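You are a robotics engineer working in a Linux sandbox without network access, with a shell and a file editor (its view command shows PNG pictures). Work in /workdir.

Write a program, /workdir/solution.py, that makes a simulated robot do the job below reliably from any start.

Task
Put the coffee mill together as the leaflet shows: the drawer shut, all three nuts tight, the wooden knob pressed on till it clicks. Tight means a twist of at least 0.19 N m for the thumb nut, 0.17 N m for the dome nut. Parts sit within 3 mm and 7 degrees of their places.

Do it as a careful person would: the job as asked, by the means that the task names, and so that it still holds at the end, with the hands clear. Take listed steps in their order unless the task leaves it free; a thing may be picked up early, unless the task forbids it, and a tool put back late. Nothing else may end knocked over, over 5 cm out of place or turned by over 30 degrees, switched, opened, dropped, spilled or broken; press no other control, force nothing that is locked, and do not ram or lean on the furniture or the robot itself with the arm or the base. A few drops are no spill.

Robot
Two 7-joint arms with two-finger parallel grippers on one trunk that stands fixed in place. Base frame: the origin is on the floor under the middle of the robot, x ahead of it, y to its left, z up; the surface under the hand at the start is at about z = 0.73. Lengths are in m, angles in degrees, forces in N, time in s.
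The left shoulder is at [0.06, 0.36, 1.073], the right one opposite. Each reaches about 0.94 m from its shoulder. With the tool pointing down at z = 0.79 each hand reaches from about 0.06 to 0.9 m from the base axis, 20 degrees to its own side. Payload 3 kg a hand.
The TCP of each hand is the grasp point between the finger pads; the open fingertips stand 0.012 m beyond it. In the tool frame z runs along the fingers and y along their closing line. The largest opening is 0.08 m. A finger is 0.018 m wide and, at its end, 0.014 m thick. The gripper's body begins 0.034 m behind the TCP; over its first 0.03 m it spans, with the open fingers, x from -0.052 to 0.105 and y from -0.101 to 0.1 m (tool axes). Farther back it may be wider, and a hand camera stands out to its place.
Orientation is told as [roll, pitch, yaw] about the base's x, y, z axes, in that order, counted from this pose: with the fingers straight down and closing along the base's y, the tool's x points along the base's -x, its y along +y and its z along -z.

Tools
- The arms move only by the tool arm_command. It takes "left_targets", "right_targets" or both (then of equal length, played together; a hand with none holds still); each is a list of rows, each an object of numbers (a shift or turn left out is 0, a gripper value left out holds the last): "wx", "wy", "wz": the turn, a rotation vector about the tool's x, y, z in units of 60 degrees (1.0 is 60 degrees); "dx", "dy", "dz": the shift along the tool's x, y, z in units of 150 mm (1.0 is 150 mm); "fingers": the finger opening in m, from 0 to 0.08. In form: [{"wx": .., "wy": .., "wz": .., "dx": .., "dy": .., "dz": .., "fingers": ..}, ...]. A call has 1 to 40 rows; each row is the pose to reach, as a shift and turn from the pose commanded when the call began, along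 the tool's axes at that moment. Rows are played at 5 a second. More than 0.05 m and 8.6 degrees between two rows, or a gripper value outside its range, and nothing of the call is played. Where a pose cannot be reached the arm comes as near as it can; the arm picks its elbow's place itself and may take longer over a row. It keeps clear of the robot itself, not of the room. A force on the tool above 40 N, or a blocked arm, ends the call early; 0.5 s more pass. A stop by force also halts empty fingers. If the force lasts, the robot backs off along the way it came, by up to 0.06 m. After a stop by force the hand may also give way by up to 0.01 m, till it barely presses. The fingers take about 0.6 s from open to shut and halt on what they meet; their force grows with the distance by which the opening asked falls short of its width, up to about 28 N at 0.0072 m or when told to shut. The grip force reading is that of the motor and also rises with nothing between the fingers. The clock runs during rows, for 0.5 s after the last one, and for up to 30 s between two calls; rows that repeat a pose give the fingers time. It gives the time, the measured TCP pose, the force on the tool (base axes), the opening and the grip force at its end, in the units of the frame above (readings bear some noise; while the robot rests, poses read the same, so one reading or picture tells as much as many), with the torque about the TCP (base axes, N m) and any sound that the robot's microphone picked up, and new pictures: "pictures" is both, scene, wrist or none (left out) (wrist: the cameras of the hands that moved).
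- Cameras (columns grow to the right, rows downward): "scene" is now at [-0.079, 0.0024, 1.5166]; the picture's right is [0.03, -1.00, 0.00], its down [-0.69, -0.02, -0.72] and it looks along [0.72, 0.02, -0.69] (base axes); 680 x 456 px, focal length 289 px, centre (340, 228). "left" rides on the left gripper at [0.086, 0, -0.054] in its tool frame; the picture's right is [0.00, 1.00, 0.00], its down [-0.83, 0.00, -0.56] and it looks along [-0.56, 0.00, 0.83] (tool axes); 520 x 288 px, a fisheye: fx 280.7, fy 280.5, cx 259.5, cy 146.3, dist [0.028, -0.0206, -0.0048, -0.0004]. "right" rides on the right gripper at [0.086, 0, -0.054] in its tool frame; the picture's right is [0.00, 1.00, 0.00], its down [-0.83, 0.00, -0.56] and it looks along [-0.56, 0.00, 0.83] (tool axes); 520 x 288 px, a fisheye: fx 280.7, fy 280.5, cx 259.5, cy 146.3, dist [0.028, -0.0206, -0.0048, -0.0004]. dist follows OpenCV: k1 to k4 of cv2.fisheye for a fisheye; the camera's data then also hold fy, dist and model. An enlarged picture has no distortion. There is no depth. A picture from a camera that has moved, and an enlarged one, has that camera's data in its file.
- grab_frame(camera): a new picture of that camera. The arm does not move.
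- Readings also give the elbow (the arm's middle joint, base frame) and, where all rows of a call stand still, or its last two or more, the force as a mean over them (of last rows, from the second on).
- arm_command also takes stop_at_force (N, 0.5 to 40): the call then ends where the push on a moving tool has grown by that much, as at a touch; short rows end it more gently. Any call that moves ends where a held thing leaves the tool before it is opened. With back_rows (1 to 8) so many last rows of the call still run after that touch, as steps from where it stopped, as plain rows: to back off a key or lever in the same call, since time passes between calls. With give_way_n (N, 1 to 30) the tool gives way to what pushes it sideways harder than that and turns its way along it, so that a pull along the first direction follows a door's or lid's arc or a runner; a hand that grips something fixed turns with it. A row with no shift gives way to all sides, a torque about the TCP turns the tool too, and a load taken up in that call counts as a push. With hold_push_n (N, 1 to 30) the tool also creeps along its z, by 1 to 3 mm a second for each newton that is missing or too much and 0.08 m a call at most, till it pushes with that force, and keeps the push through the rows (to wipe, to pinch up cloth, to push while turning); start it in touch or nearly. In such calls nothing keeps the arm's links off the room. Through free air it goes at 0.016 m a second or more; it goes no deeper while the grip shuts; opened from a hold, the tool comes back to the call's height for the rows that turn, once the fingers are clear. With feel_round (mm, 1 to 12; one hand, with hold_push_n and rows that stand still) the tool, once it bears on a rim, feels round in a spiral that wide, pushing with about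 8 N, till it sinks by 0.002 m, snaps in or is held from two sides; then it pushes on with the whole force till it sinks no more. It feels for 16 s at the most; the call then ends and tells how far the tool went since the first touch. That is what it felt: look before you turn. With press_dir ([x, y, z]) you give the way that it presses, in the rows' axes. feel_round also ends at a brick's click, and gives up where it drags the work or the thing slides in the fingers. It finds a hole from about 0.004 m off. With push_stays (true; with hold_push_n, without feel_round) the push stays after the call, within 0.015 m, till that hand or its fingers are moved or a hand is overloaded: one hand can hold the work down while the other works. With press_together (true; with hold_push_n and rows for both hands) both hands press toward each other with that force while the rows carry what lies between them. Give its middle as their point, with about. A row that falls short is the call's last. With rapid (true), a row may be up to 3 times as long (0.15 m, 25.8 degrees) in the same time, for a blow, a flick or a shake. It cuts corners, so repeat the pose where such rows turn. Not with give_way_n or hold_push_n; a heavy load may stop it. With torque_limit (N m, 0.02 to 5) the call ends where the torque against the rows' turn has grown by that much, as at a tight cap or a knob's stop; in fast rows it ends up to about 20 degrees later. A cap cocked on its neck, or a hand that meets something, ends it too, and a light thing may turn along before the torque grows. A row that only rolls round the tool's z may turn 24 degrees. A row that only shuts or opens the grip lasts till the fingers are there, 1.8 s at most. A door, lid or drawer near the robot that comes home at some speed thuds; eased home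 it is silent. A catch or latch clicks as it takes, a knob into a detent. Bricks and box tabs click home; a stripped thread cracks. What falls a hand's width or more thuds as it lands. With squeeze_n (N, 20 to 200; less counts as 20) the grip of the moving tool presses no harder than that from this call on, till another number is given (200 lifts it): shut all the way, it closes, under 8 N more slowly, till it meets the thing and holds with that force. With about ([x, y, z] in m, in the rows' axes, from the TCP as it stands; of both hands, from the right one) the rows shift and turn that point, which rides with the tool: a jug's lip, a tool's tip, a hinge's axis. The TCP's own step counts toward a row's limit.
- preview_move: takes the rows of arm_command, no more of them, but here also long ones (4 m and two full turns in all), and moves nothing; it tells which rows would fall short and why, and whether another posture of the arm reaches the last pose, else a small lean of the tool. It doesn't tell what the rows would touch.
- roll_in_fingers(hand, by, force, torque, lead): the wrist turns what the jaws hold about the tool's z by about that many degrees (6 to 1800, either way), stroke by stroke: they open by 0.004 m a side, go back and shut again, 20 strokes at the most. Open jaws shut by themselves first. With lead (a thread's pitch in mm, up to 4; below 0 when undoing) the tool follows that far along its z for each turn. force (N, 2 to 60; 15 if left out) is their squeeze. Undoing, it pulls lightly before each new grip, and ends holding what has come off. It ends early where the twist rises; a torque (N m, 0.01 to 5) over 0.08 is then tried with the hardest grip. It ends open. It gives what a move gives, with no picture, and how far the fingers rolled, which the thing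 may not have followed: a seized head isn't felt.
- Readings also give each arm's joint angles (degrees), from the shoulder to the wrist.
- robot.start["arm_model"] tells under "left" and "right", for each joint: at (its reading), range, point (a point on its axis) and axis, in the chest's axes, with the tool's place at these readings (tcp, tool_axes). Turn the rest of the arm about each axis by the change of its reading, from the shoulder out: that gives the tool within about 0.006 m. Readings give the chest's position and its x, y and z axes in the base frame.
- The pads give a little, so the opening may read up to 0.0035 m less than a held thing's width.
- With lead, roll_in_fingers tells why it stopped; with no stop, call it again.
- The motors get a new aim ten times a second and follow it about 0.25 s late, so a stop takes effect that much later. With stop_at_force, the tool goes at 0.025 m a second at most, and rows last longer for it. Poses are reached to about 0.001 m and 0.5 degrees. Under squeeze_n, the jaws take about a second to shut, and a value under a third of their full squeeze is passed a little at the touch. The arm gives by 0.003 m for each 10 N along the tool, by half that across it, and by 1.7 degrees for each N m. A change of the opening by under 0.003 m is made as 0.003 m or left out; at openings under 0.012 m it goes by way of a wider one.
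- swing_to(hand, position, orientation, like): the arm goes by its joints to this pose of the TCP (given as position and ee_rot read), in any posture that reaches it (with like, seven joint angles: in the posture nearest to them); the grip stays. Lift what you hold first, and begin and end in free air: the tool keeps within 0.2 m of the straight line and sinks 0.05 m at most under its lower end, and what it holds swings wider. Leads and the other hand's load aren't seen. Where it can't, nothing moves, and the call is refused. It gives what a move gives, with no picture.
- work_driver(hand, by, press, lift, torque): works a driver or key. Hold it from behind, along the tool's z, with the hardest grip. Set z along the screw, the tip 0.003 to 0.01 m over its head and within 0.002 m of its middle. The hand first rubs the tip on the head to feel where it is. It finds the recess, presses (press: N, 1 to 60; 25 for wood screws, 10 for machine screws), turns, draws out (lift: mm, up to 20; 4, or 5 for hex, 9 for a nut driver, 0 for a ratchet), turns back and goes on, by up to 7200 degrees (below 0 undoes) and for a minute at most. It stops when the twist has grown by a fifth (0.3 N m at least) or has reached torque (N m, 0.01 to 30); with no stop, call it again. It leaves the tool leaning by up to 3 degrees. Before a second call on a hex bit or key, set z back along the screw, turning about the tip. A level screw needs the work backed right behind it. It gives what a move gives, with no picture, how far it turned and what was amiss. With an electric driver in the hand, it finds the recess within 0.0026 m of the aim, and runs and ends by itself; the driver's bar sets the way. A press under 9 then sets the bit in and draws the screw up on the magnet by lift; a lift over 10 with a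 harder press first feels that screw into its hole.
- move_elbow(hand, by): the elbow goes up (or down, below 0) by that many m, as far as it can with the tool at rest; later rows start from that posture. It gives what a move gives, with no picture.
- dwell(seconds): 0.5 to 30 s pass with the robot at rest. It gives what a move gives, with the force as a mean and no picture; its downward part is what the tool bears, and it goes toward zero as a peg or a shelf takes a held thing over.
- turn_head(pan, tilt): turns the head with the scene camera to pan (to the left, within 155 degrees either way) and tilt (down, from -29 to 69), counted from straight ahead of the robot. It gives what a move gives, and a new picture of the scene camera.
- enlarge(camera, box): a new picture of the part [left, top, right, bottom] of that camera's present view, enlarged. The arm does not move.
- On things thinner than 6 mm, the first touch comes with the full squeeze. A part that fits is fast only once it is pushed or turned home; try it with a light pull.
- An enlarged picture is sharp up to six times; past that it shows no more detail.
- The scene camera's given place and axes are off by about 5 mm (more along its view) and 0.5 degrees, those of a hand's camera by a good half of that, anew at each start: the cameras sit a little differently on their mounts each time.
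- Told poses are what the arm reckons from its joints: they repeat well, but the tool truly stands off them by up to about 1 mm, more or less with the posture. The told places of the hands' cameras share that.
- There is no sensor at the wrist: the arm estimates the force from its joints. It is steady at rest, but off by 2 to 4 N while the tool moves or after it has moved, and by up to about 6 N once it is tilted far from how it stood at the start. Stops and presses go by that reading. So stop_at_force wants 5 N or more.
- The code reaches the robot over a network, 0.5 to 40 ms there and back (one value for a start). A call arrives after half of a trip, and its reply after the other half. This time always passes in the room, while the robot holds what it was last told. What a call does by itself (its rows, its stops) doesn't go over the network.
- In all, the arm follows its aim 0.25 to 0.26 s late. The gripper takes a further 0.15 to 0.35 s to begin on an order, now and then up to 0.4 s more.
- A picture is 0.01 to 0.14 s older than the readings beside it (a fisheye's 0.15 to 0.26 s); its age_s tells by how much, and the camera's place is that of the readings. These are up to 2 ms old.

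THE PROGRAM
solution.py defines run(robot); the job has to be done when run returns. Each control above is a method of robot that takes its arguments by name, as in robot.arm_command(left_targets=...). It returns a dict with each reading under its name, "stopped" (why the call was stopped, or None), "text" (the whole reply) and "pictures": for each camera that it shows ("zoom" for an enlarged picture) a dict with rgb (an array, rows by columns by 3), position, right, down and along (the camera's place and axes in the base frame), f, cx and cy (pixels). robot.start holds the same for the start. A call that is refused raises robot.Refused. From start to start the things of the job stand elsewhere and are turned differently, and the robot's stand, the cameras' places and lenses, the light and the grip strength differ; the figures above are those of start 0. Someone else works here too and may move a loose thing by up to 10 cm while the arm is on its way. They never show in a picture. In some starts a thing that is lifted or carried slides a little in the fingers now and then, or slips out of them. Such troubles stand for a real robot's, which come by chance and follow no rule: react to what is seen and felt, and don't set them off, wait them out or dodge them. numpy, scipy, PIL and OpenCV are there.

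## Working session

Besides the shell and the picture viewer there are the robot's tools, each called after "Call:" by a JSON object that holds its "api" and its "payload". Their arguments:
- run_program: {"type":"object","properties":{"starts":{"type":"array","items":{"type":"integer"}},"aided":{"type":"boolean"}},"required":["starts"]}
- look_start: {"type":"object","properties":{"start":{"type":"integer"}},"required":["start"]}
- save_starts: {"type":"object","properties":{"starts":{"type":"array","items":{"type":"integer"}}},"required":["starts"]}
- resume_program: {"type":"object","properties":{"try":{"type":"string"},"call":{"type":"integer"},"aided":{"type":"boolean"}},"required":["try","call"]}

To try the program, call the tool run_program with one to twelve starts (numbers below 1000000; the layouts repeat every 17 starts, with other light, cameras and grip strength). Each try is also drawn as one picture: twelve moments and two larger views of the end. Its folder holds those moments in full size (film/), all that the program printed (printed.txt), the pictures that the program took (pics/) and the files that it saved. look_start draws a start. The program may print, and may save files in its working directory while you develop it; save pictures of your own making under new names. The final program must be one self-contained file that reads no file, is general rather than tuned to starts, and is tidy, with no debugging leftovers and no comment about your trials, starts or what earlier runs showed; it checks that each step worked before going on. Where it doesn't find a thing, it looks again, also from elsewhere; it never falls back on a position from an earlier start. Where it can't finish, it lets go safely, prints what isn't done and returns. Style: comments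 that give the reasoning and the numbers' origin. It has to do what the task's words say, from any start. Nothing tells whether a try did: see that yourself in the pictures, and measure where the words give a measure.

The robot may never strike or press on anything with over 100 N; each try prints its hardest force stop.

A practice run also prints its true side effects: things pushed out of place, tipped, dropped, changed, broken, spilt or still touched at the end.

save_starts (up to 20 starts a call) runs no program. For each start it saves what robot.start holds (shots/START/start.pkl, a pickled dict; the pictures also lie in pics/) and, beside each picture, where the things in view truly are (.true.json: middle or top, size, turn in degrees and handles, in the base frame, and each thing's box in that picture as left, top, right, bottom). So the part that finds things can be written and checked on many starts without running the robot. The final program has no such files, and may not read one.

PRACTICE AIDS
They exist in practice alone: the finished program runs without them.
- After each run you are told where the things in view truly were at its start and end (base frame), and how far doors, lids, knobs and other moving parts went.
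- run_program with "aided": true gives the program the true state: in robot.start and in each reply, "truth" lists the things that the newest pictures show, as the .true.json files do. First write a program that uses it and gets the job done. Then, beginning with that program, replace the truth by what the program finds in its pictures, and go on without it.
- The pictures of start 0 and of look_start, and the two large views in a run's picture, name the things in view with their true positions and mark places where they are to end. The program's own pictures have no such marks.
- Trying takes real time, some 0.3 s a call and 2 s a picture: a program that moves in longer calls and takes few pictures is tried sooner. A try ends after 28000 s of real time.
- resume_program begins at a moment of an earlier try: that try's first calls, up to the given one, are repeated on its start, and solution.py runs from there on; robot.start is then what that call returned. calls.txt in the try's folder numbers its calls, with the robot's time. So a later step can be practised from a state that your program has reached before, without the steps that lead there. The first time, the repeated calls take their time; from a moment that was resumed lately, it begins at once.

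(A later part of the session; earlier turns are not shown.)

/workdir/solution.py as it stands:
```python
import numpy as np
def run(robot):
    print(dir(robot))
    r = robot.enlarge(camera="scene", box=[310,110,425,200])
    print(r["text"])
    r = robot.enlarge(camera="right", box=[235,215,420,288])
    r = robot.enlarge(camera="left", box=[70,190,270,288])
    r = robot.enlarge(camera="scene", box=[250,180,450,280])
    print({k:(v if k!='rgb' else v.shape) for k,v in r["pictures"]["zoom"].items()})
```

View /workdir/pics/all_scene.png

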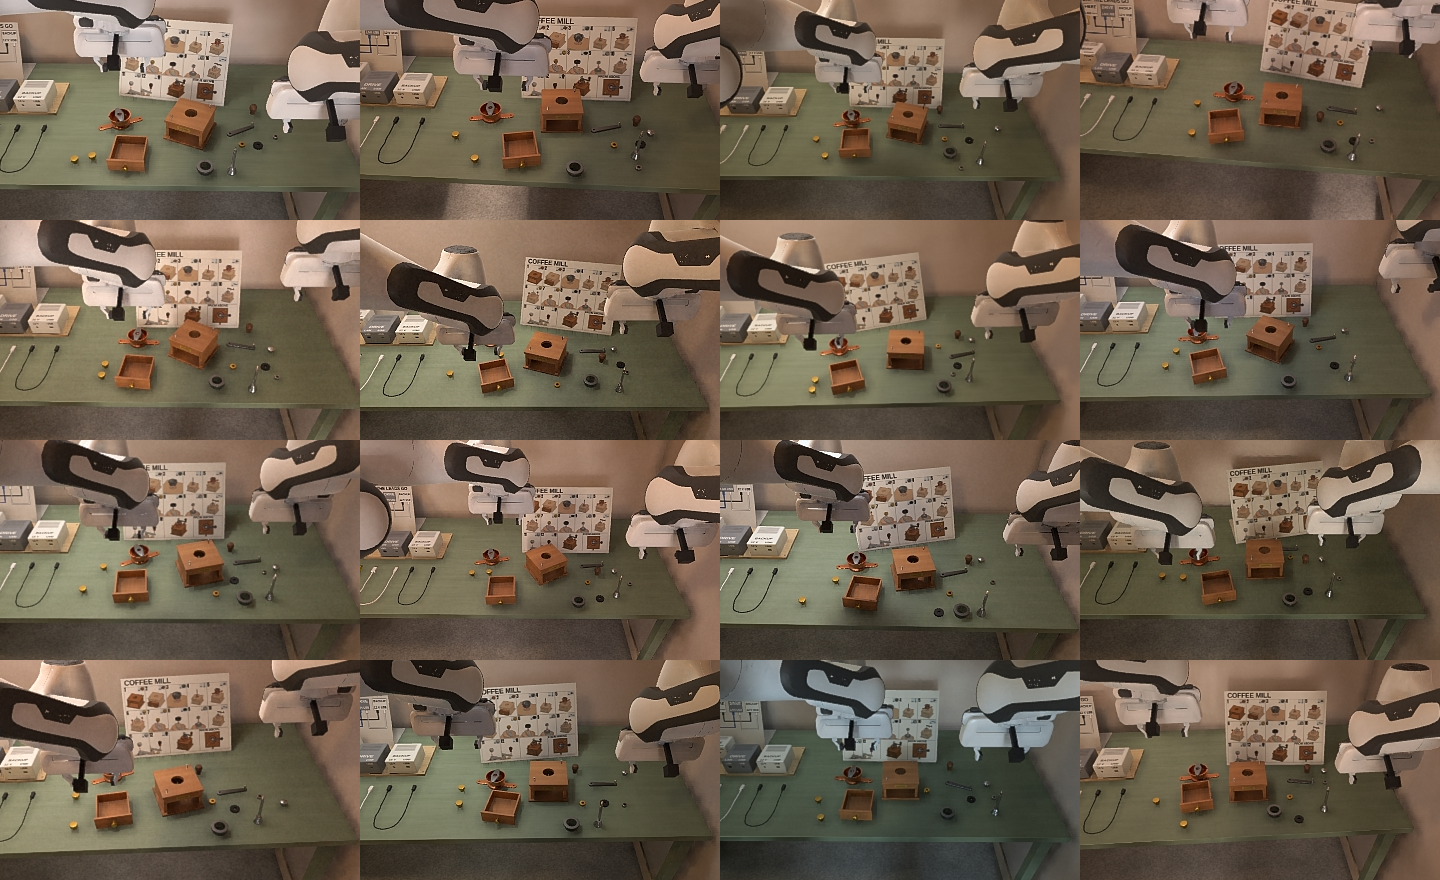

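```bash
mkdir -p /workdir/dev; cd /workdir/dev; cat > lib0.py <<'EOF'
import numpy as np, cv2, pickle, time
from scipy.spatial.transform import Rotation as Rot
R0 = np.diag([-1.0, 1.0, -1.0])
def rpy(r, p, y):
    return Rot.from_euler("xyz", [r, p, y], degrees=True).as_matrix() @ R0
def Rz(a): return Rot.from_euler("z", a, degrees=True).as_matrix()
def Ry(a): return Rot.from_euler("y", a, degrees=True).as_matrix()
def Rx(a): return Rot.from_euler("x", a, degrees=True).as_matrix()
def down(yaw, pitch=0.0):
    return Rz(yaw) @ Ry(pitch) @ R0
class Bot:
    def __init__(s, robot):
        s.r = robot; s.last = robot.start; s.cmd = {}; s.n=0
        s.log=[]
        for h in ("left", "right"): s.sync(h)
    def pose(s, h):
        return np.array(s.last[h+"_position"]), rpy(*s.last[h+"_ee_rot"])
    def sync(s, h): s.cmd[h] = s.pose(h)
    def row(s, h, p, R, f=None):
        p0, Rc = s.cmd[h]
        d = Rc.T @ (np.asarray(p) - p0) / 0.15
        w = Rot.from_matrix(Rc.T @ R).as_rotvec(degrees=True) / 60
        r = dict(dx=float(d[0]), dy=float(d[1]), dz=float(d[2]), wx=float(w[0]), wy=float(w[1]), wz=float(w[2]))
        if f is not None: r["fingers"] = float(f)
        return r
    def move(s, h, p=None, R=None, f=None, step=0.04, astep=8.0, hold=0, say=False, **kw):
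        p0, Rc = s.cmd[h]
        p = p0 if p is None else np.asarray(p, float)
        R = Rc if R is None else R
        w = Rot.from_matrix(Rc.T @ R).as_rotvec(degrees=True)
        n = int(max(1, np.ceil(np.linalg.norm(p - p0) / step - 1e-6), np.ceil(np.linalg.norm(w) / astep - 1e-6)))
        poses = [(p0 + (p - p0) * k / n, Rc @ Rot.from_rotvec(w * k / n, degrees=True).as_matrix()) for k in range(1, n + 1)]
        poses += [poses[-1]] * hold
        while poses:
            part, poses = poses[:40], poses[40:]
            rows = [s.row(h, a, b, f) for a, b in part]
            s.last = s.r.arm_command(**{h + "_targets": rows}, **kw)
            s.cmd[h] = part[-1]
            if s.last["stopped"]:
                s.sync(h); print("STOP", s.last["stopped"]); break
        if say: s.say(h)
        return s.last
    def say(s,h,tag=""):
        l=s.last
        print(tag, h, "t",l["clock"], "p", l[h+"_position"], "err", np.round((s.pose(h)[0]-s.cmd[h][0])*1000,1), "rot", l[h+"_ee_rot"], "F", l[h+"_contact_force"], "T", l[h+"_ft_torque"], "gap", l[h+"_finger_gap"], l[h+"_grasp_force"], "stop", l["stopped"])
    def extra(s):
        t=s.last["text"].split("\n")
        print("   |", " | ".join(x for x in t if not x.startswith(("left_","right_","chest","head","clock"))))
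    def zoom(s, cam, box, tag=""):
        r = s.r.enlarge(camera=cam, box=[int(round(b)) for b in box])
        pic = r["pictures"]["zoom"]
        s.log.append((tag, cam, pic, {k:v for k,v in s.last.items() if k not in("pictures","text","arm_model")}))
        return pic
    def frame(s, cam, tag=""):
        r = s.r.grab_frame(camera=cam)
        pic = r["pictures"][cam]
        s.log.append((tag, cam, pic, {k:v for k,v in s.last.items() if k not in("pictures","text","arm_model")}))
        return pic
    def save(s):
        pickle.dump(s.log, open("log.pkl","wb"))
CAM_P = np.array([0.086, 0, -0.054])
CAM_A = np.array([-0.5641, 0, 0.8257])
def look_pose(target, dist, yaw, elev):
    """camera looks at the target from `elev` degrees off vertical"""
    R = down(yaw, 34.34 - elev)
    along = R @ CAM_A
    cam = np.asarray(target) - along * dist
    return cam - R @ CAM_P, R
def things(start):
    return start["truth"]
EOF
cat > e1.py <<'EOF'
def run(robot):
    b = Bot(robot)
    print(robot.start["truth"])
    b.move("left", [0.5,0.45,1.1]); b.say("left"); print(b.last["text"])
    b.move("right", [0.5,-0.45,1.1]); b.say("right")
    for box in ([312,120,368,160],[360,120,420,160],[312,155,368,195],[360,155,420,195]):
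        b.zoom("scene", box,"leaf")
    # leaflet by the right hand's camera
    p,R = look_pose([1.0,-0.03,0.87],0.42,0,50)
    b.move("right",p,R,say=True)
    b.frame("right","leafR")
    for x in (130,215,300):
        for y in (60,140):
            b.zoom("right",[x,y,x+90,y+90],"leafR")
    b.save()
EOF
cat lib0.py e1.py > ../solution.py
```

```text
(no output)
```

Call:
{"api": "run_program", "payload": {"starts": [0], "aided": true}}

```text
start 0: the program ran to its end; ended at 8 s after 14 calls; force stops 0; side effects: none; picture: runs/003_start0/film.png
truly, at the start (base frame, m): mill case middle [0.783, -0.041, 0.78], turned -117.0 degrees; mill drawer middle [0.632, 0.194, 0.753], turned -83.0 degrees; ring burr middle [0.616, -0.068, 0.742], turned -84.0 degrees; cone burr middle [0.604, -0.199, 0.787], turned -89.0 degrees; copper hopper middle [0.818, 0.169, 0.753], turned -71.0 degrees; brass bush middle [0.634, -0.135, 0.736], turned -117.0 degrees; setting ring middle [0.693, -0.293, 0.734], turned -83.0 degrees; steel collar middle [0.605, -0.297, 0.735], turned -72.0 degrees; crank middle [0.747, -0.256, 0.743], turned -93.0 degrees; thumb nut middle [0.596, 0.309, 0.741], turned -80.0 degrees; thumb nut middle [0.763, 0.297, 0.741], turned -89.0 degrees; dome nut middle [0.779, -0.36, 0.741], turned -83.0 degrees; wooden knob middle [0.927, -0.17, 0.75], turned -80.0 degrees
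truly, at the end (base frame, m): mill case middle [0.783, -0.041, 0.78], turned -117.0 degrees; mill drawer middle [0.632, 0.194, 0.753], turned -83.0 degrees; ring burr middle [0.616, -0.068, 0.742], turned -84.0 degrees; cone burr middle [0.604, -0.199, 0.787], turned -89.0 degrees; copper hopper middle [0.818, 0.169, 0.753], turned -71.0 degrees; brass bush middle [0.634, -0.135, 0.736], turned -117.0 degrees; setting ring middle [0.693, -0.293, 0.734], turned -83.0 degrees; steel collar middle [0.605, -0.297, 0.735], turned -72.0 degrees; crank middle [0.747, -0.256, 0.743], turned -93.0 degrees; thumb nut middle [0.596, 0.309, 0.741], turned -80.0 degrees; thumb nut middle [0.763, 0.297, 0.741], turned -89.0 degrees; dome nut middle [0.779, -0.36, 0.741], turned -83.0 degrees; wooden knob middle [0.927, -0.17, 0.75], turned -80.0 degrees; black lead middle [0.656, 0.534, 0.732]; leaflet middle [1.073, -0.073, 0.863], turned -90.0 degrees
r', 'centre': [0.818, 0.169, 0.753], 'size': [0.163, 0.078, 0.047], 'yaw': -71.0, 'tilt': 0, 'foot_top_z': [0.73, 0.777]}, {'name': 'brass bush', 'centre': [0.634, -0.135, 0.736], 'size': [0.022, 0.022, 0.013], 'yaw': -117.0, 'tilt': 0, 'foot_top_z': [0.73, 0.743]}, {'name': 'setting ring', 'centre': [0.693, -0.293, 0.734], 'size': [0.034, 0.034, 0.008], 'yaw': -83.0, 'tilt': 0, 'foot_top_z': [0.73, 0.738]}, {'name': 'steel collar', 'centre': [0.605, -0.297, 0.735], 'size': [0.018, 0.018, 0.01], 'yaw': -72.0, 'tilt': 0, 'foot_top_z': [0.73, 0.74]}, {'name': 'crank', 'centre': [0.747, -0.256, 0.743], 'size': [0.112, 0.022, 0.026], 'yaw': -93.0, 'tilt': 0, 'foot_top_z': [0.73, 0.756]}, {'name': 'thumb nut', 'centre': [0.596, 0.309, 0.741], 'size': [0.025, 0.025, 0.022], 'yaw': -80.0, 'tilt': 0, 'foot_top_z': [0.73, 0.752]}, {'name':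 'thumb nut', 'centre': [0.763, 0.297, 0.741], 'size': [0.025, 0.025, 0.022], 'yaw': -89.0, 'tilt': 0, 'foot_top_z': [0.73, 0.752]}, {'name': 'dome nut', 'centre': [0.779, -0.36, 0.741], 'size': [0.025, 0.025, 0.023], 'yaw': -83.0, 'tilt': 0, 'foot_top_z': [0.73, 0.753]}, {'name': 'wooden knob', 'centre': [0.927, -0.17, 0.75], 'size': [0.028, 0.028, 0.04], 'yaw': -80.0, 'tilt': 0, 'foot_top_z': [0.73, 0.77]}]
 left t 2.4 p [0.5002, 0.4505, 1.1] err [0.2 0.5 0. ] rot [-0.2, -0.1, 0.0] F [0.8, -0.3, -0.9] T [0.03, 0.17, -0.18] gap 0.0801 0.0 stop None
clock: 2.4
left_position: [0.5002, 0.4505, 1.1]
left_ee_rot: [-0.2, -0.1, 0.0]
left_contact_force: [0.8, -0.3, -0.9]
left_ft_torque: [0.03, 0.17, -0.18]
left_finger_gap: 0.0801
left_grasp_force: 0.0
left_joint angles: [1.9, -18.8, -12.5, 134.0, -4.2, 64.4, -8.2]
left_elbow: [0.0349, 0.3789, 1.3979]
right_position: [0.5548, -0.2424, 1.0985]
right_ee_rot: [0.0, 0.0, 0.0]
right_contact_force: [0.5, 0.2, 0.1]
right_ft_torque: [0.11, 0.04, 0.02]
right_finger_gap: 0.0801
right_grasp_force: 0.0
right_joint angles: [7.2, -7.9, 5.9, 123.5, 0.9, 64.4, 12.7]
right_elbow: [0.096, -0.347, 1.397]
left joints allow a turn about the tool's z of: [240.0, -130.0]
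chest position: [-0.0001, 0.0, 1.073]
chest axes: [[1.0, 0.0001, -0.0002], [-0.0001, 1.0, 0.0001], [0.0002, -0.0001, 1.0]]
head pan, tilt: [1.7, 43.6]
 right t 4.8 p [0.5011, -0.4491, 1.0998] err [ 1.1  0.9 -0.2] rot [0.0, 0.0, 0.0] F [1.2, -0.7, -1.1] T [0.1, 0.19, 0.25] gap 0.0801 0.1 stop None
 right t 8.0 p [0.7761, -0.03, 1.1112] err [ 0.5 -0.   0. ] rot [-0.1, -15.6, -0.2] F [-0.8, -1.4, -0.7] T [0.2, 0.03, 0.18] gap 0.0801 0.1 stop None
```

```bash
cd /workdir; ls runs/003_start0 runs/003_start0/pics; cat > dev/sheet.py <<'EOF'
import sys, numpy as np
from PIL import Image, ImageDraw
def sheet(ims, cols, out, size=None, labels=None):
    ims=[Image.fromarray(i) if isinstance(i,np.ndarray) else (Image.open(i).convert('RGB') if isinstance(i,str) else i) for i in ims]
    if size: ims=[i.resize((int(i.width*size/max(i.size)),int(i.height*size/max(i.size))),Image.LANCZOS) for i in ims]
    w=max(i.width for i in ims); h=max(i.height for i in ims)
    rows=(len(ims)+cols-1)//cols
    W=Image.new('RGB',(w*cols,h*rows))
    for k,i in enumerate(ims):
        W.paste(i,((k%cols)*w,(k//cols)*h))
        if labels: ImageDraw.Draw(W).text(((k%cols)*w+2,(k//cols)*h+2),str(labels[k]),fill=(255,255,0))
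    W.save(out)
if __name__=='__main__':
    cols=int(sys.argv[1]); size=int(sys.argv[2]); 
    sheet(sys.argv[3:],cols,'/workdir/pics/sheet.png',size or None,[a.split('/')[-1] for a in sys.argv[3:]])
EOF
python3 - <<'EOF'
import pickle,sys
sys.path.insert(0,'/workdir/dev')
from sheet import sheet
L=pickle.load(open('/workdir/runs/003_start0/log.pkl','rb'))
print([(l[0],l[2]['rgb'].shape,l[2]['f']) for l in L])
sheet([l[2]['rgb'] for l in L[:4]],2,'/workdir/pics/a.png')
sheet([l[2]['rgb'][::-1,::-1] for l in [L[10],L[8],L[6],L[9],L[7],L[5]]],3,'/workdir/pics/b.png')
EOF
```

```text
runs/003_start0:
calls.txt
film
film.png
log.pkl
pics
printed.txt
solution.py

runs/003_start0/pics:
000_left.json
000_left.png
000_right.json
000_right.png
000_scene.json
000_scene.png
003_zoom.json
003_zoom.png
004_zoom.json
004_zoom.png
005_zoom.json
005_zoom.png
006_zoom.json
006_zoom.png
009_right.json
009_right.png
010_zoom.json
010_zoom.png
011_zoom.json
011_zoom.png
012_zoom.json
012_zoom.png
013_zoom.json
013_zoom.png
014_zoom.json
014_zoom.png
015_zoom.json
015_zoom.png
[('leaf', (456, 680, 3), 3291.1), ('leaf', (456, 680, 3), 3271.8), ('leaf', (456, 680, 3), 3291.1), ('leaf', (456, 680, 3), 3271.8), ('leafR', (288, 520, 3), 280.7), ('leafR', (520, 520, 3), 1406.4), ('leafR', (520, 520, 3), 1409.9), ('leafR', (520, 520, 3), 1560.5), ('leafR', (520, 520, 3), 1562.6), ('leafR', (520, 520, 3), 1402.9), ('leafR', (520, 520, 3), 1406.4)]
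```

View /workdir/pics/b.png

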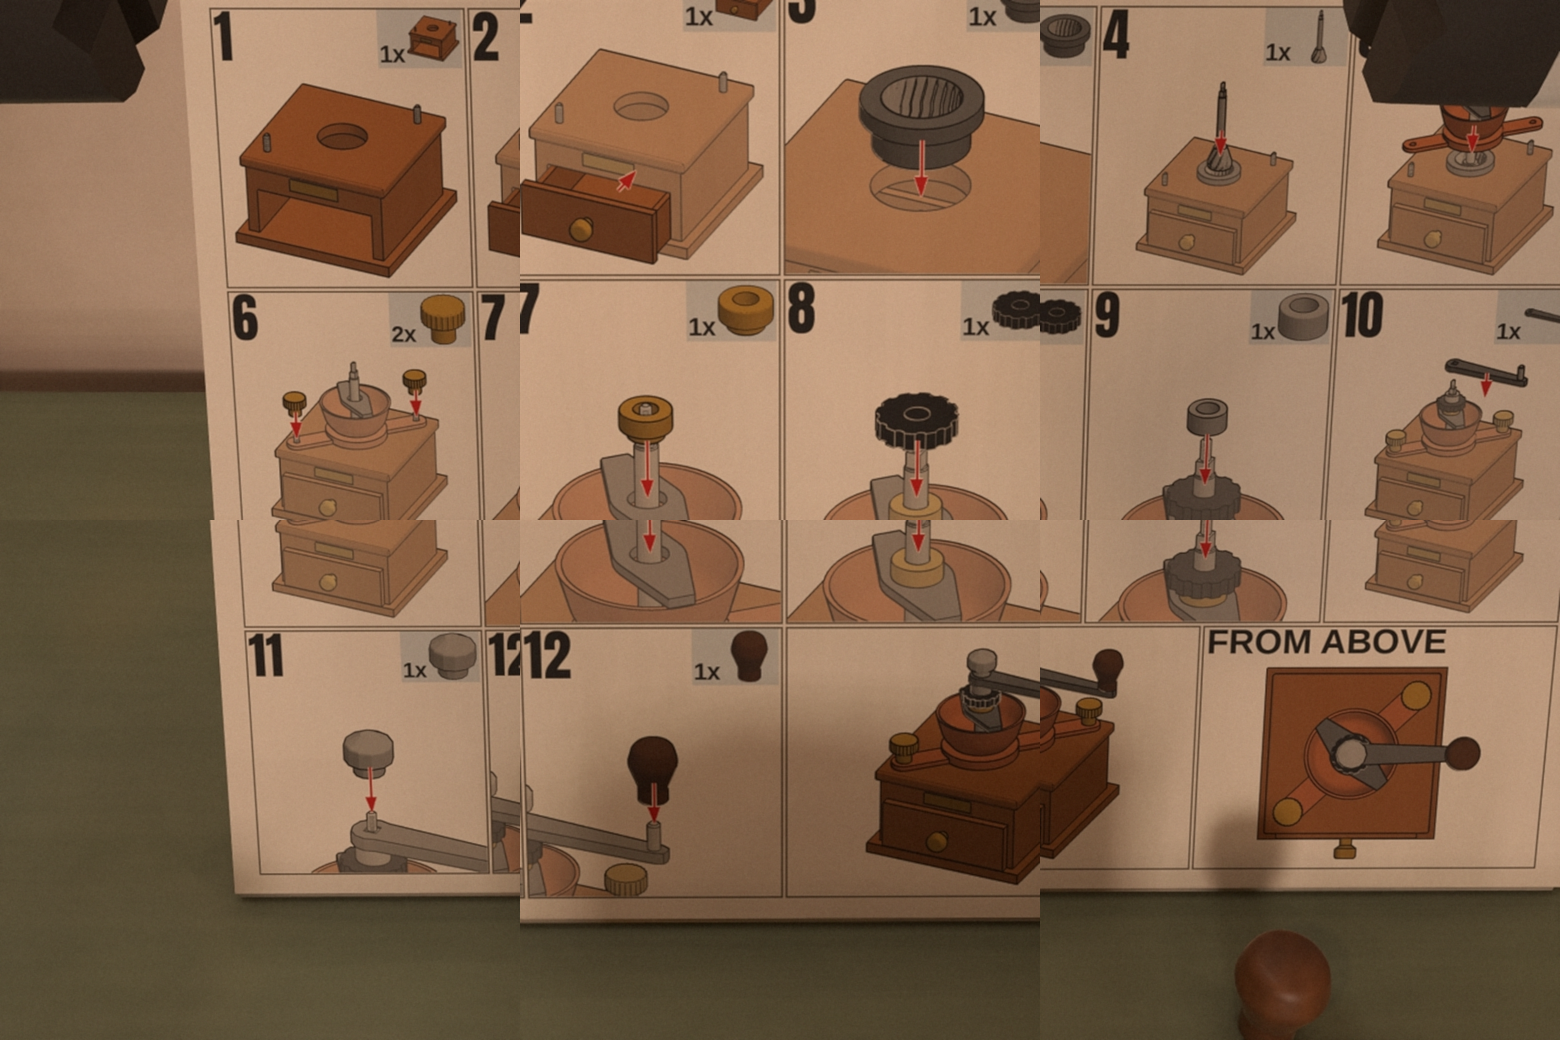

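```bash
cd /workdir/dev; cat >> lib0.py <<'EOF'
def fish_px(b, h, X):
    p, R = b.pose(h)
    c = p + R @ CAM_P
    A = np.array([[0,1,0],[-0.8257,0,-0.5641],CAM_A]) @ R.T
    v = A @ (np.asarray(X) - c)
    r = np.hypot(v[0], v[1]); th = np.arctan2(r, v[2])
    k = b.r.start["pictures"][h]
    d = k["dist"]; td = th*(1+d[0]*th**2+d[1]*th**4+d[2]*th**6+d[3]*th**8)
    return np.array([k["cx"]+k["f"]*td*v[0]/max(r,1e-9), k["cy"]+k["fy"]*td*v[1]/max(r,1e-9)]), np.linalg.norm(v)
def zoom_at(b, h, X, half, tag=""):
    u, d = fish_px(b, h, X)
    w = max(280*half/d, 20)
    return b.zoom(h, [u[0]-w,u[1]-w,u[0]+w,u[1]+w], tag)
EOF
cat > e2.py <<'EOF'
def run(robot):
    b = Bot(robot)
    T = robot.start["truth"]
    b.move("left", [0.5,0.45,1.1])
    cur="right"
    T=sorted(T,key=lambda t:t["centre"][1])
    for t in T:
        h = "right" if t["centre"][1]<0.05 else "left"
        if h!=cur:
            b.move("right",[0.5,-0.45,1.1],down(0)); cur=h
        c=np.array(t["centre"]); half=max(t["size"])*0.62+0.004
        big=max(t["size"])>0.1
        for elev,d in ((3,0.3 if big else 0.23),(58,0.34)):
            p,R=look_pose(c,d,0,elev)
            b.move(h,p,R,hold=2)
            zoom_at(b,h,c,half,t["name"])
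            if t["name"]=="cone burr":
                zoom_at(b,h,[c[0],c[1],0.83],0.02,"tip")
                zoom_at(b,h,[c[0],c[1],0.745],0.025,"cone")
            if t["name"]=="mill case":
                zoom_at(b,h,[c[0],c[1],0.81],0.03,"hole")
            if t["name"]=="copper hopper":
                zoom_at(b,h,c,0.045,"hole")
    b.save()
EOF
cat lib0.py e2.py > ../solution.py
```

```text
(no output)
```

Call:
{"api": "run_program", "payload": {"starts": [0], "aided": true}}

```text
start 0: the program crashed; ended at 39 s after 31 calls; force stops 0; side effects: none; picture: runs/004_start0/film.png
truly, at the start (base frame, m): mill case middle [0.783, -0.041, 0.78], turned -117.0 degrees; mill drawer middle [0.632, 0.194, 0.753], turned -83.0 degrees; ring burr middle [0.616, -0.068, 0.742], turned -84.0 degrees; cone burr middle [0.604, -0.199, 0.787], turned -89.0 degrees; copper hopper middle [0.818, 0.169, 0.753], turned -71.0 degrees; brass bush middle [0.634, -0.135, 0.736], turned -117.0 degrees; setting ring middle [0.693, -0.293, 0.734], turned -83.0 degrees; steel collar middle [0.605, -0.297, 0.735], turned -72.0 degrees; crank middle [0.747, -0.256, 0.743], turned -93.0 degrees; thumb nut middle [0.596, 0.309, 0.741], turned -80.0 degrees; thumb nut middle [0.763, 0.297, 0.741], turned -89.0 degrees; dome nut middle [0.779, -0.36, 0.741], turned -83.0 degrees; wooden knob middle [0.927, -0.17, 0.75], turned -80.0 degrees
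truly, at the end (base frame, m): mill case middle [0.783, -0.041, 0.78], turned -117.0 degrees; mill drawer middle [0.632, 0.194, 0.753], turned -83.0 degrees; ring burr middle [0.616, -0.068, 0.742], turned -84.0 degrees; cone burr middle [0.604, -0.199, 0.787], turned -89.0 degrees; copper hopper middle [0.818, 0.169, 0.753], turned -71.0 degrees; brass bush middle [0.634, -0.135, 0.736], turned -117.0 degrees; setting ring middle [0.693, -0.293, 0.734], turned -83.0 degrees; steel collar middle [0.605, -0.297, 0.735], turned -72.0 degrees; crank middle [0.747, -0.256, 0.743], turned -93.0 degrees; thumb nut middle [0.596, 0.309, 0.741], turned -80.0 degrees; thumb nut middle [0.763, 0.297, 0.741], turned -89.0 degrees; dome nut middle [0.779, -0.36, 0.741], turned -83.0 degrees; wooden knob middle [0.927, -0.17, 0.75], turned -80.0 degrees; black lead middle [0.656, 0.534, 0.732]
Traceback (most recent call last):
  File "solution.py", line 99, in run
    zoom_at(b,h,c,half,t["name"])
    ~~~~~~~^^^^^^^^^^^^^^^^^^^^^^
  File "solution.py", line 83, in zoom_at
    return b.zoom(h, [u[0]-w,u[1]-w,u[0]+w,u[1]+w], tag)
           ~~~~~~^^^^^^^^^^^^^^^^^^^^^^^^^^^^^^^^^^^^^^^
  File "solution.py", line 50, in zoom
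    r = s.r.enlarge(camera=cam, box=[int(round(b)) for b in box])
Refused: 297 is not a number from 0 to 288
```

```bash
cd /workdir/dev; sed -i 's/box=\[int(round(b)) for b in box\]/box=[int(np.clip(round(b),0,m)) for b,m in zip(box,(680,456,680,456) if cam=="scene" else (520,288,520,288))]/' lib0.py; cat lib0.py e2.py > ../solution.py
```

```text
(no output)
```

Call:
{"api": "run_program", "payload": {"starts": [0], "aided": true}}

```text
start 0: the program ran to its end; ended at 79 s after 62 calls; force stops 0; side effects: none; picture: runs/005_start0/film.png
truly, at the start (base frame, m): mill case middle [0.783, -0.041, 0.78], turned -117.0 degrees; mill drawer middle [0.632, 0.194, 0.753], turned -83.0 degrees; ring burr middle [0.616, -0.068, 0.742], turned -84.0 degrees; cone burr middle [0.604, -0.199, 0.787], turned -89.0 degrees; copper hopper middle [0.818, 0.169, 0.753], turned -71.0 degrees; brass bush middle [0.634, -0.135, 0.736], turned -117.0 degrees; setting ring middle [0.693, -0.293, 0.734], turned -83.0 degrees; steel collar middle [0.605, -0.297, 0.735], turned -72.0 degrees; crank middle [0.747, -0.256, 0.743], turned -93.0 degrees; thumb nut middle [0.596, 0.309, 0.741], turned -80.0 degrees; thumb nut middle [0.763, 0.297, 0.741], turned -89.0 degrees; dome nut middle [0.779, -0.36, 0.741], turned -83.0 degrees; wooden knob middle [0.927, -0.17, 0.75], turned -80.0 degrees
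truly, at the end (base frame, m): mill case middle [0.783, -0.041, 0.78], turned -117.0 degrees; mill drawer middle [0.632, 0.194, 0.753], turned -83.0 degrees; ring burr middle [0.616, -0.068, 0.742], turned -84.0 degrees; cone burr middle [0.604, -0.199, 0.787], turned -89.0 degrees; copper hopper middle [0.818, 0.169, 0.753], turned -71.0 degrees; brass bush middle [0.634, -0.135, 0.736], turned -117.0 degrees; setting ring middle [0.693, -0.293, 0.734], turned -83.0 degrees; steel collar middle [0.605, -0.297, 0.735], turned -72.0 degrees; crank middle [0.747, -0.256, 0.743], turned -93.0 degrees; thumb nut middle [0.596, 0.309, 0.741], turned -80.0 degrees; thumb nut middle [0.763, 0.297, 0.741], turned -89.0 degrees; dome nut middle [0.779, -0.36, 0.741], turned -83.0 degrees; wooden knob middle [0.927, -0.17, 0.75], turned -80.0 degrees; black lead middle [0.656, 0.534, 0.732]
```

```bash
cd /workdir; python3 - <<'EOF'
import pickle,sys
sys.path.insert(0,'/workdir/dev')
from sheet import sheet
L=pickle.load(open('/workdir/runs/005_start0/log.pkl','rb'))
print([(i,l[0],l[2]['rgb'].shape[:2],l[2]['f']) for i,l in enumerate(L)])
import numpy as np
g=lambda im:(255*(im[::-1,::-1]/255.)**0.7).astype(np.uint8)
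sheet([g(l[2]['rgb']) for l in L[:20]],5,'/workdir/pics/a.png',320,[l[0] for l in L[:20]])
sheet([g(l[2]['rgb']) for l in L[20:]],4,'/workdir/pics/b.png',400,[l[0] for l in L[20:]])
EOF
```

```text
[(0, 'dome nut', (520, 520), 1939.9), (1, 'dome nut', (520, 520), 1939.9), (2, 'steel collar', (520, 520), 1939.9), (3, 'steel collar', (520, 520), 1939.9), (4, 'setting ring', (520, 520), 1939.9), (5, 'setting ring', (520, 520), 1939.9), (6, 'crank', (520, 520), 1150.4), (7, 'crank', (520, 520), 1320.6), (8, 'cone burr', (520, 520), 1079.8), (9, 'tip', (520, 520), 1939.9), (10, 'cone', (520, 520), 1939.9), (11, 'cone burr', (520, 520), 1291.8), (12, 'tip', (520, 520), 1939.9), (13, 'cone', (520, 520), 1939.9), (14, 'wooden knob', (520, 520), 1939.9), (15, 'wooden knob', (520, 520), 1939.9), (16, 'brass bush', (520, 520), 1939.9), (17, 'brass bush', (520, 520), 1939.9), (18, 'ring burr', (520, 520), 1640.1), (19, 'ring burr', (520, 520), 1939.9), (20, 'mill case', (520, 520), 914.7), (21, 'hole', (520, 520), 1939.9), (22, 'mill case', (520, 520), 1237.7), (23, 'hole', (520, 520), 1939.9), (24, 'copper hopper', (520, 520), 763.8), (25, 'hole', (520, 520), 1926.6), (26, 'copper hopper', (520, 520), 953.5), (27, 'hole', (520, 520), 1939.9), (28, 'mill drawer', (520, 520), 822.5), (29, 'mill drawer', (520, 520), 1076.6), (30, 'thumb nut', (520, 520), 1939.9), (31, 'thumb nut', (520, 520), 1939.9), (32, 'thumb nut', (520, 520), 1939.9), (33, 'thumb nut', (520, 520), 1939.9)]
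```

View /workdir/pics/a.png

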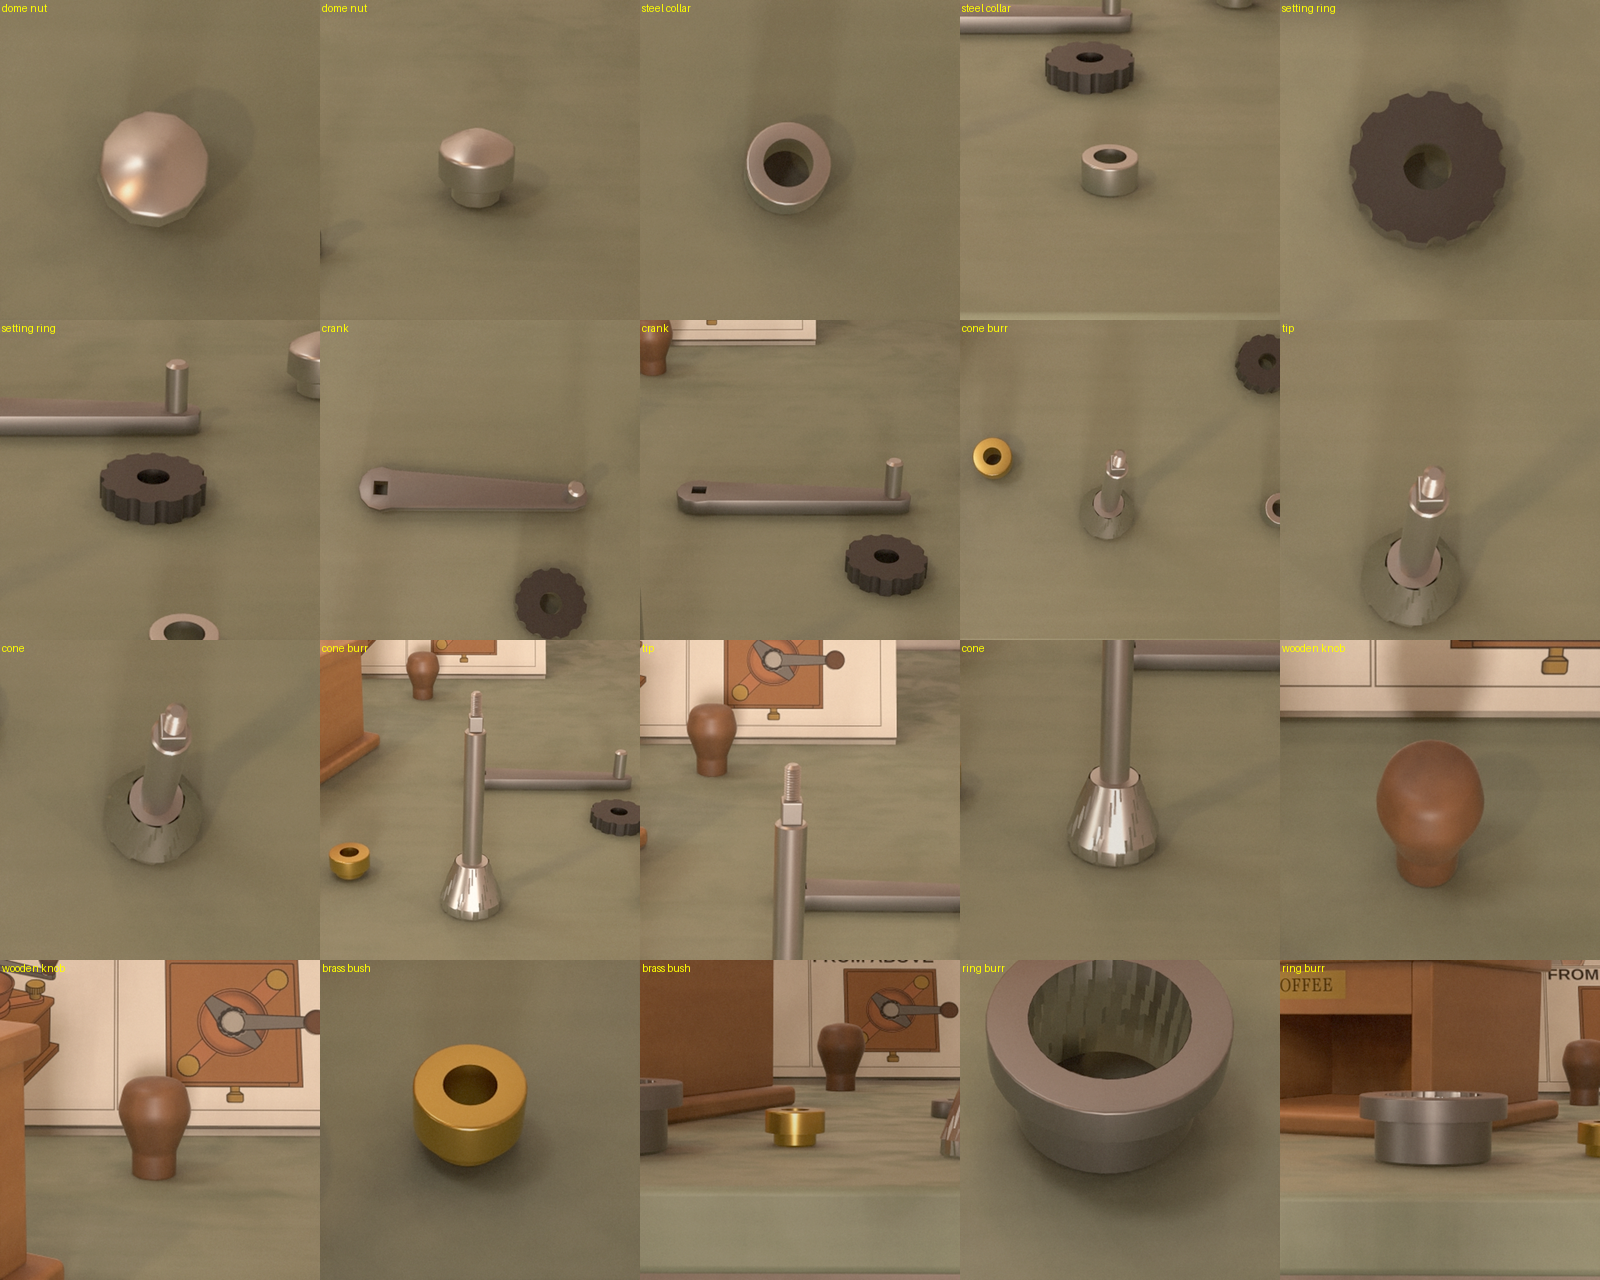

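View /workdir/pics/b.png

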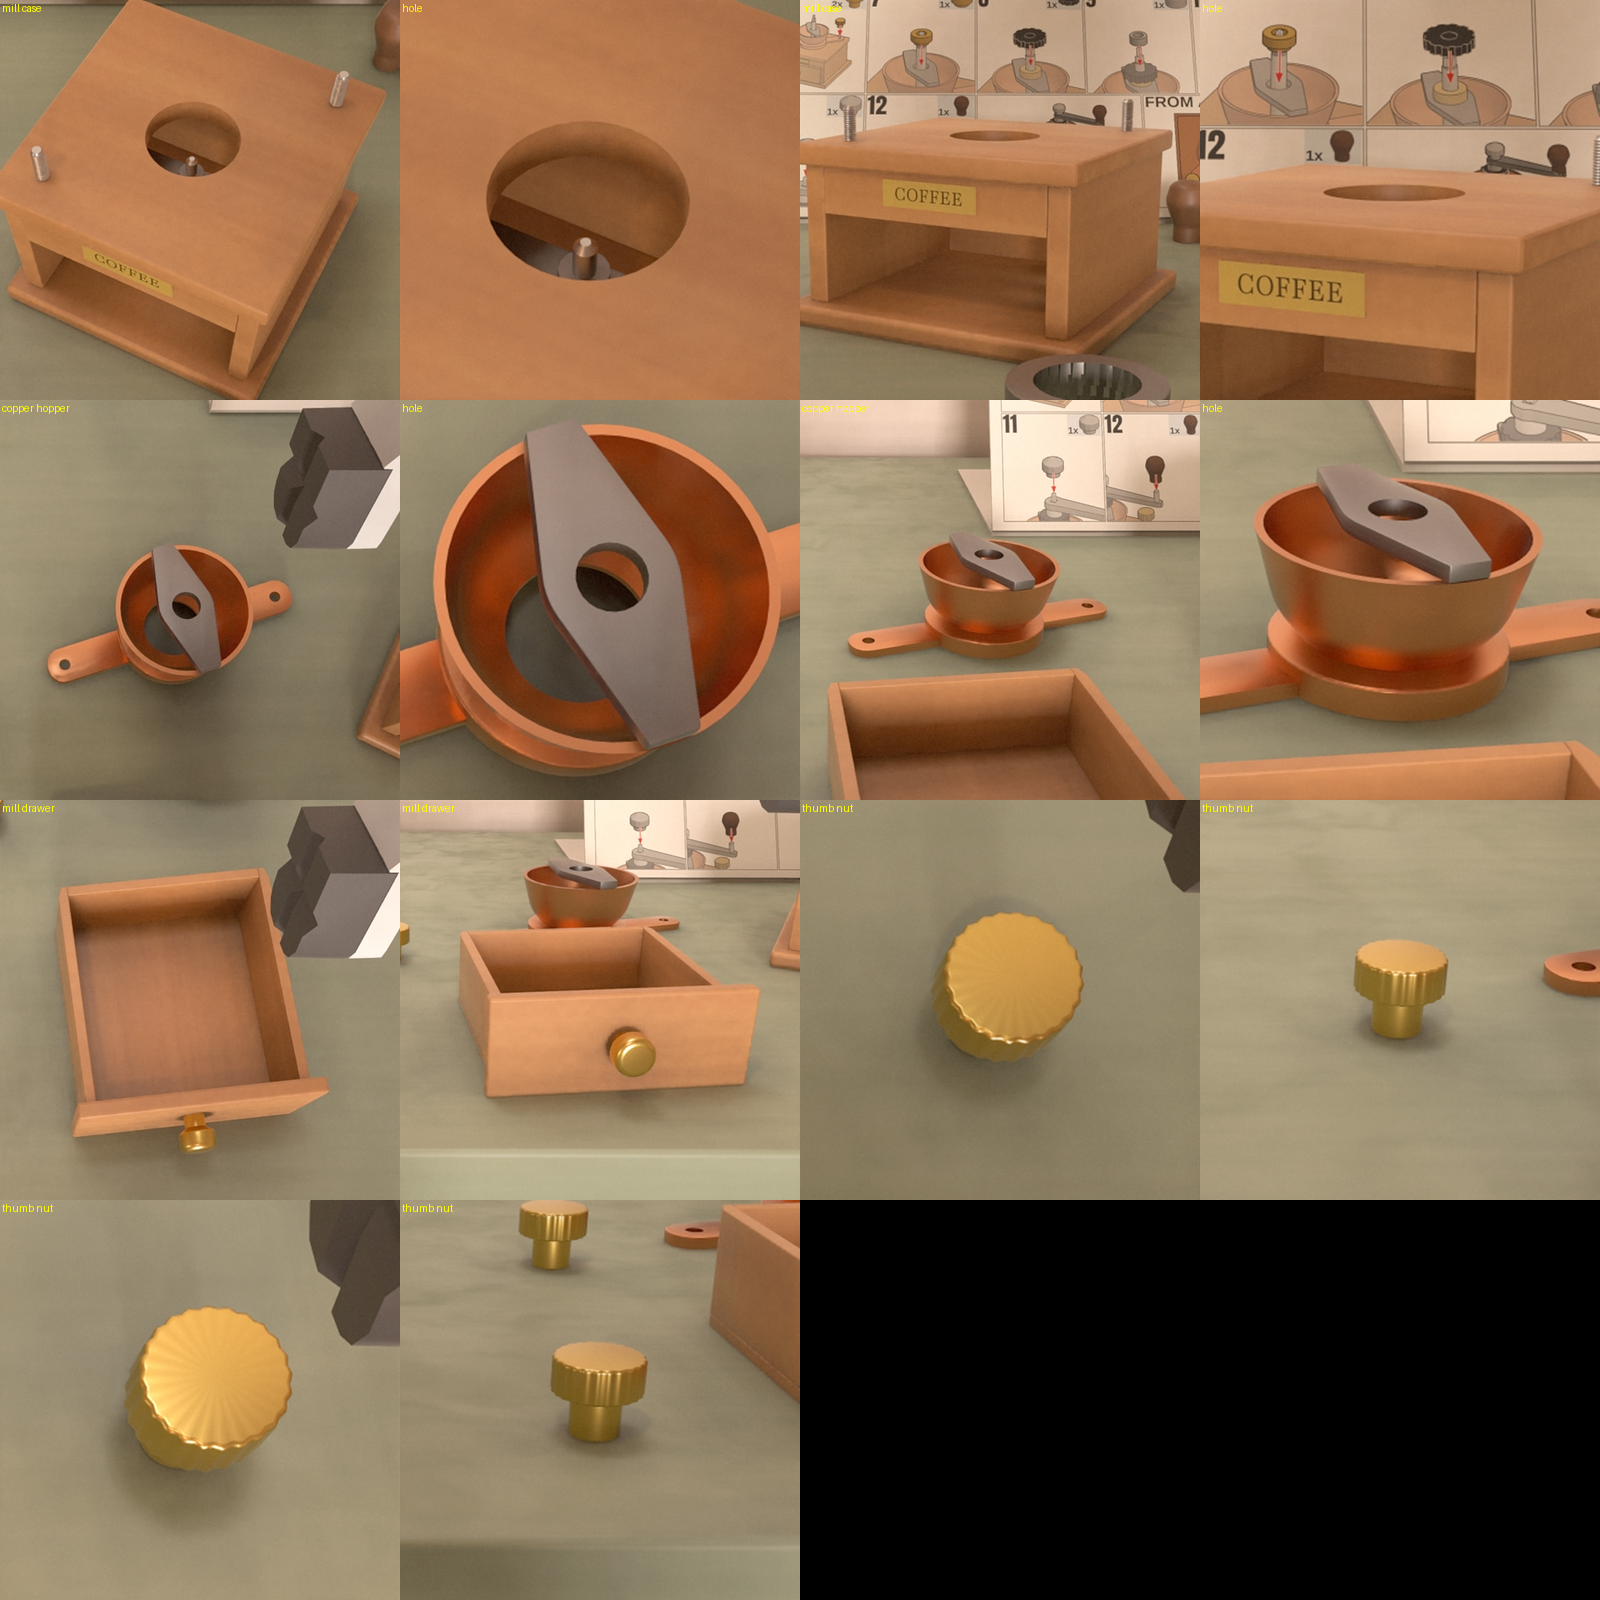

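```bash
cd /workdir/dev; cat > e3.py <<'EOF'
def run(robot):
    b = Bot(robot); t0=time.time()
    b.move("left", [0.5,0.45,1.1])
    h="right"
    b.move(h,[0.65,-0.1,0.98],down(0),say=True)
    for k in range(3):
        b.last=robot.dwell(seconds=0.5); b.say(h,"dwell")
    for tgt in ([0.783,-0.041,0.85],[0.80,-0.041,0.85],[0.83,-0.041,0.85],[0.783,-0.041,0.96]):
        r=robot.preview_move(right_targets=[b.row(h,tgt,down(0))]); print(tgt, r["text"], [k for k in r if k!="text"])
    b.move(h,[0.652,-0.1,0.98],say=True)
    b.move(h,[0.6523,-0.1003,0.98],say=True)
    b.move(h,[0.6523,-0.1003,0.98],down(60),say=True); print(b.last["right_joint angles"])
    b.move(h,[0.6523,-0.1003,0.98],down(-60),say=True); print(b.last["right_joint angles"])
    b.move(h,[0.783,-0.041,0.87],down(0,-15),f=0.0,hold=3,say=True); print(b.last["right_joint angles"])
    b.frame(h)
    b.move(h,[0.783,-0.041,0.815],step=0.01,stop_at_force=8,say=True)
    b.frame(h)
    b.move(h,[0.70,-0.041,0.815],step=0.005,say=True)
    b.frame(h)
    b.move(h,[0.68,-0.041,0.815],step=0.005,hold=3,say=True)
    b.move(h,[0.68,-0.041,0.9],say=True)
    print(b.last["text"])
    print("real",time.time()-t0)
EOF
cat lib0.py e3.py > ../solution.py
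```

```text
(no output)
```

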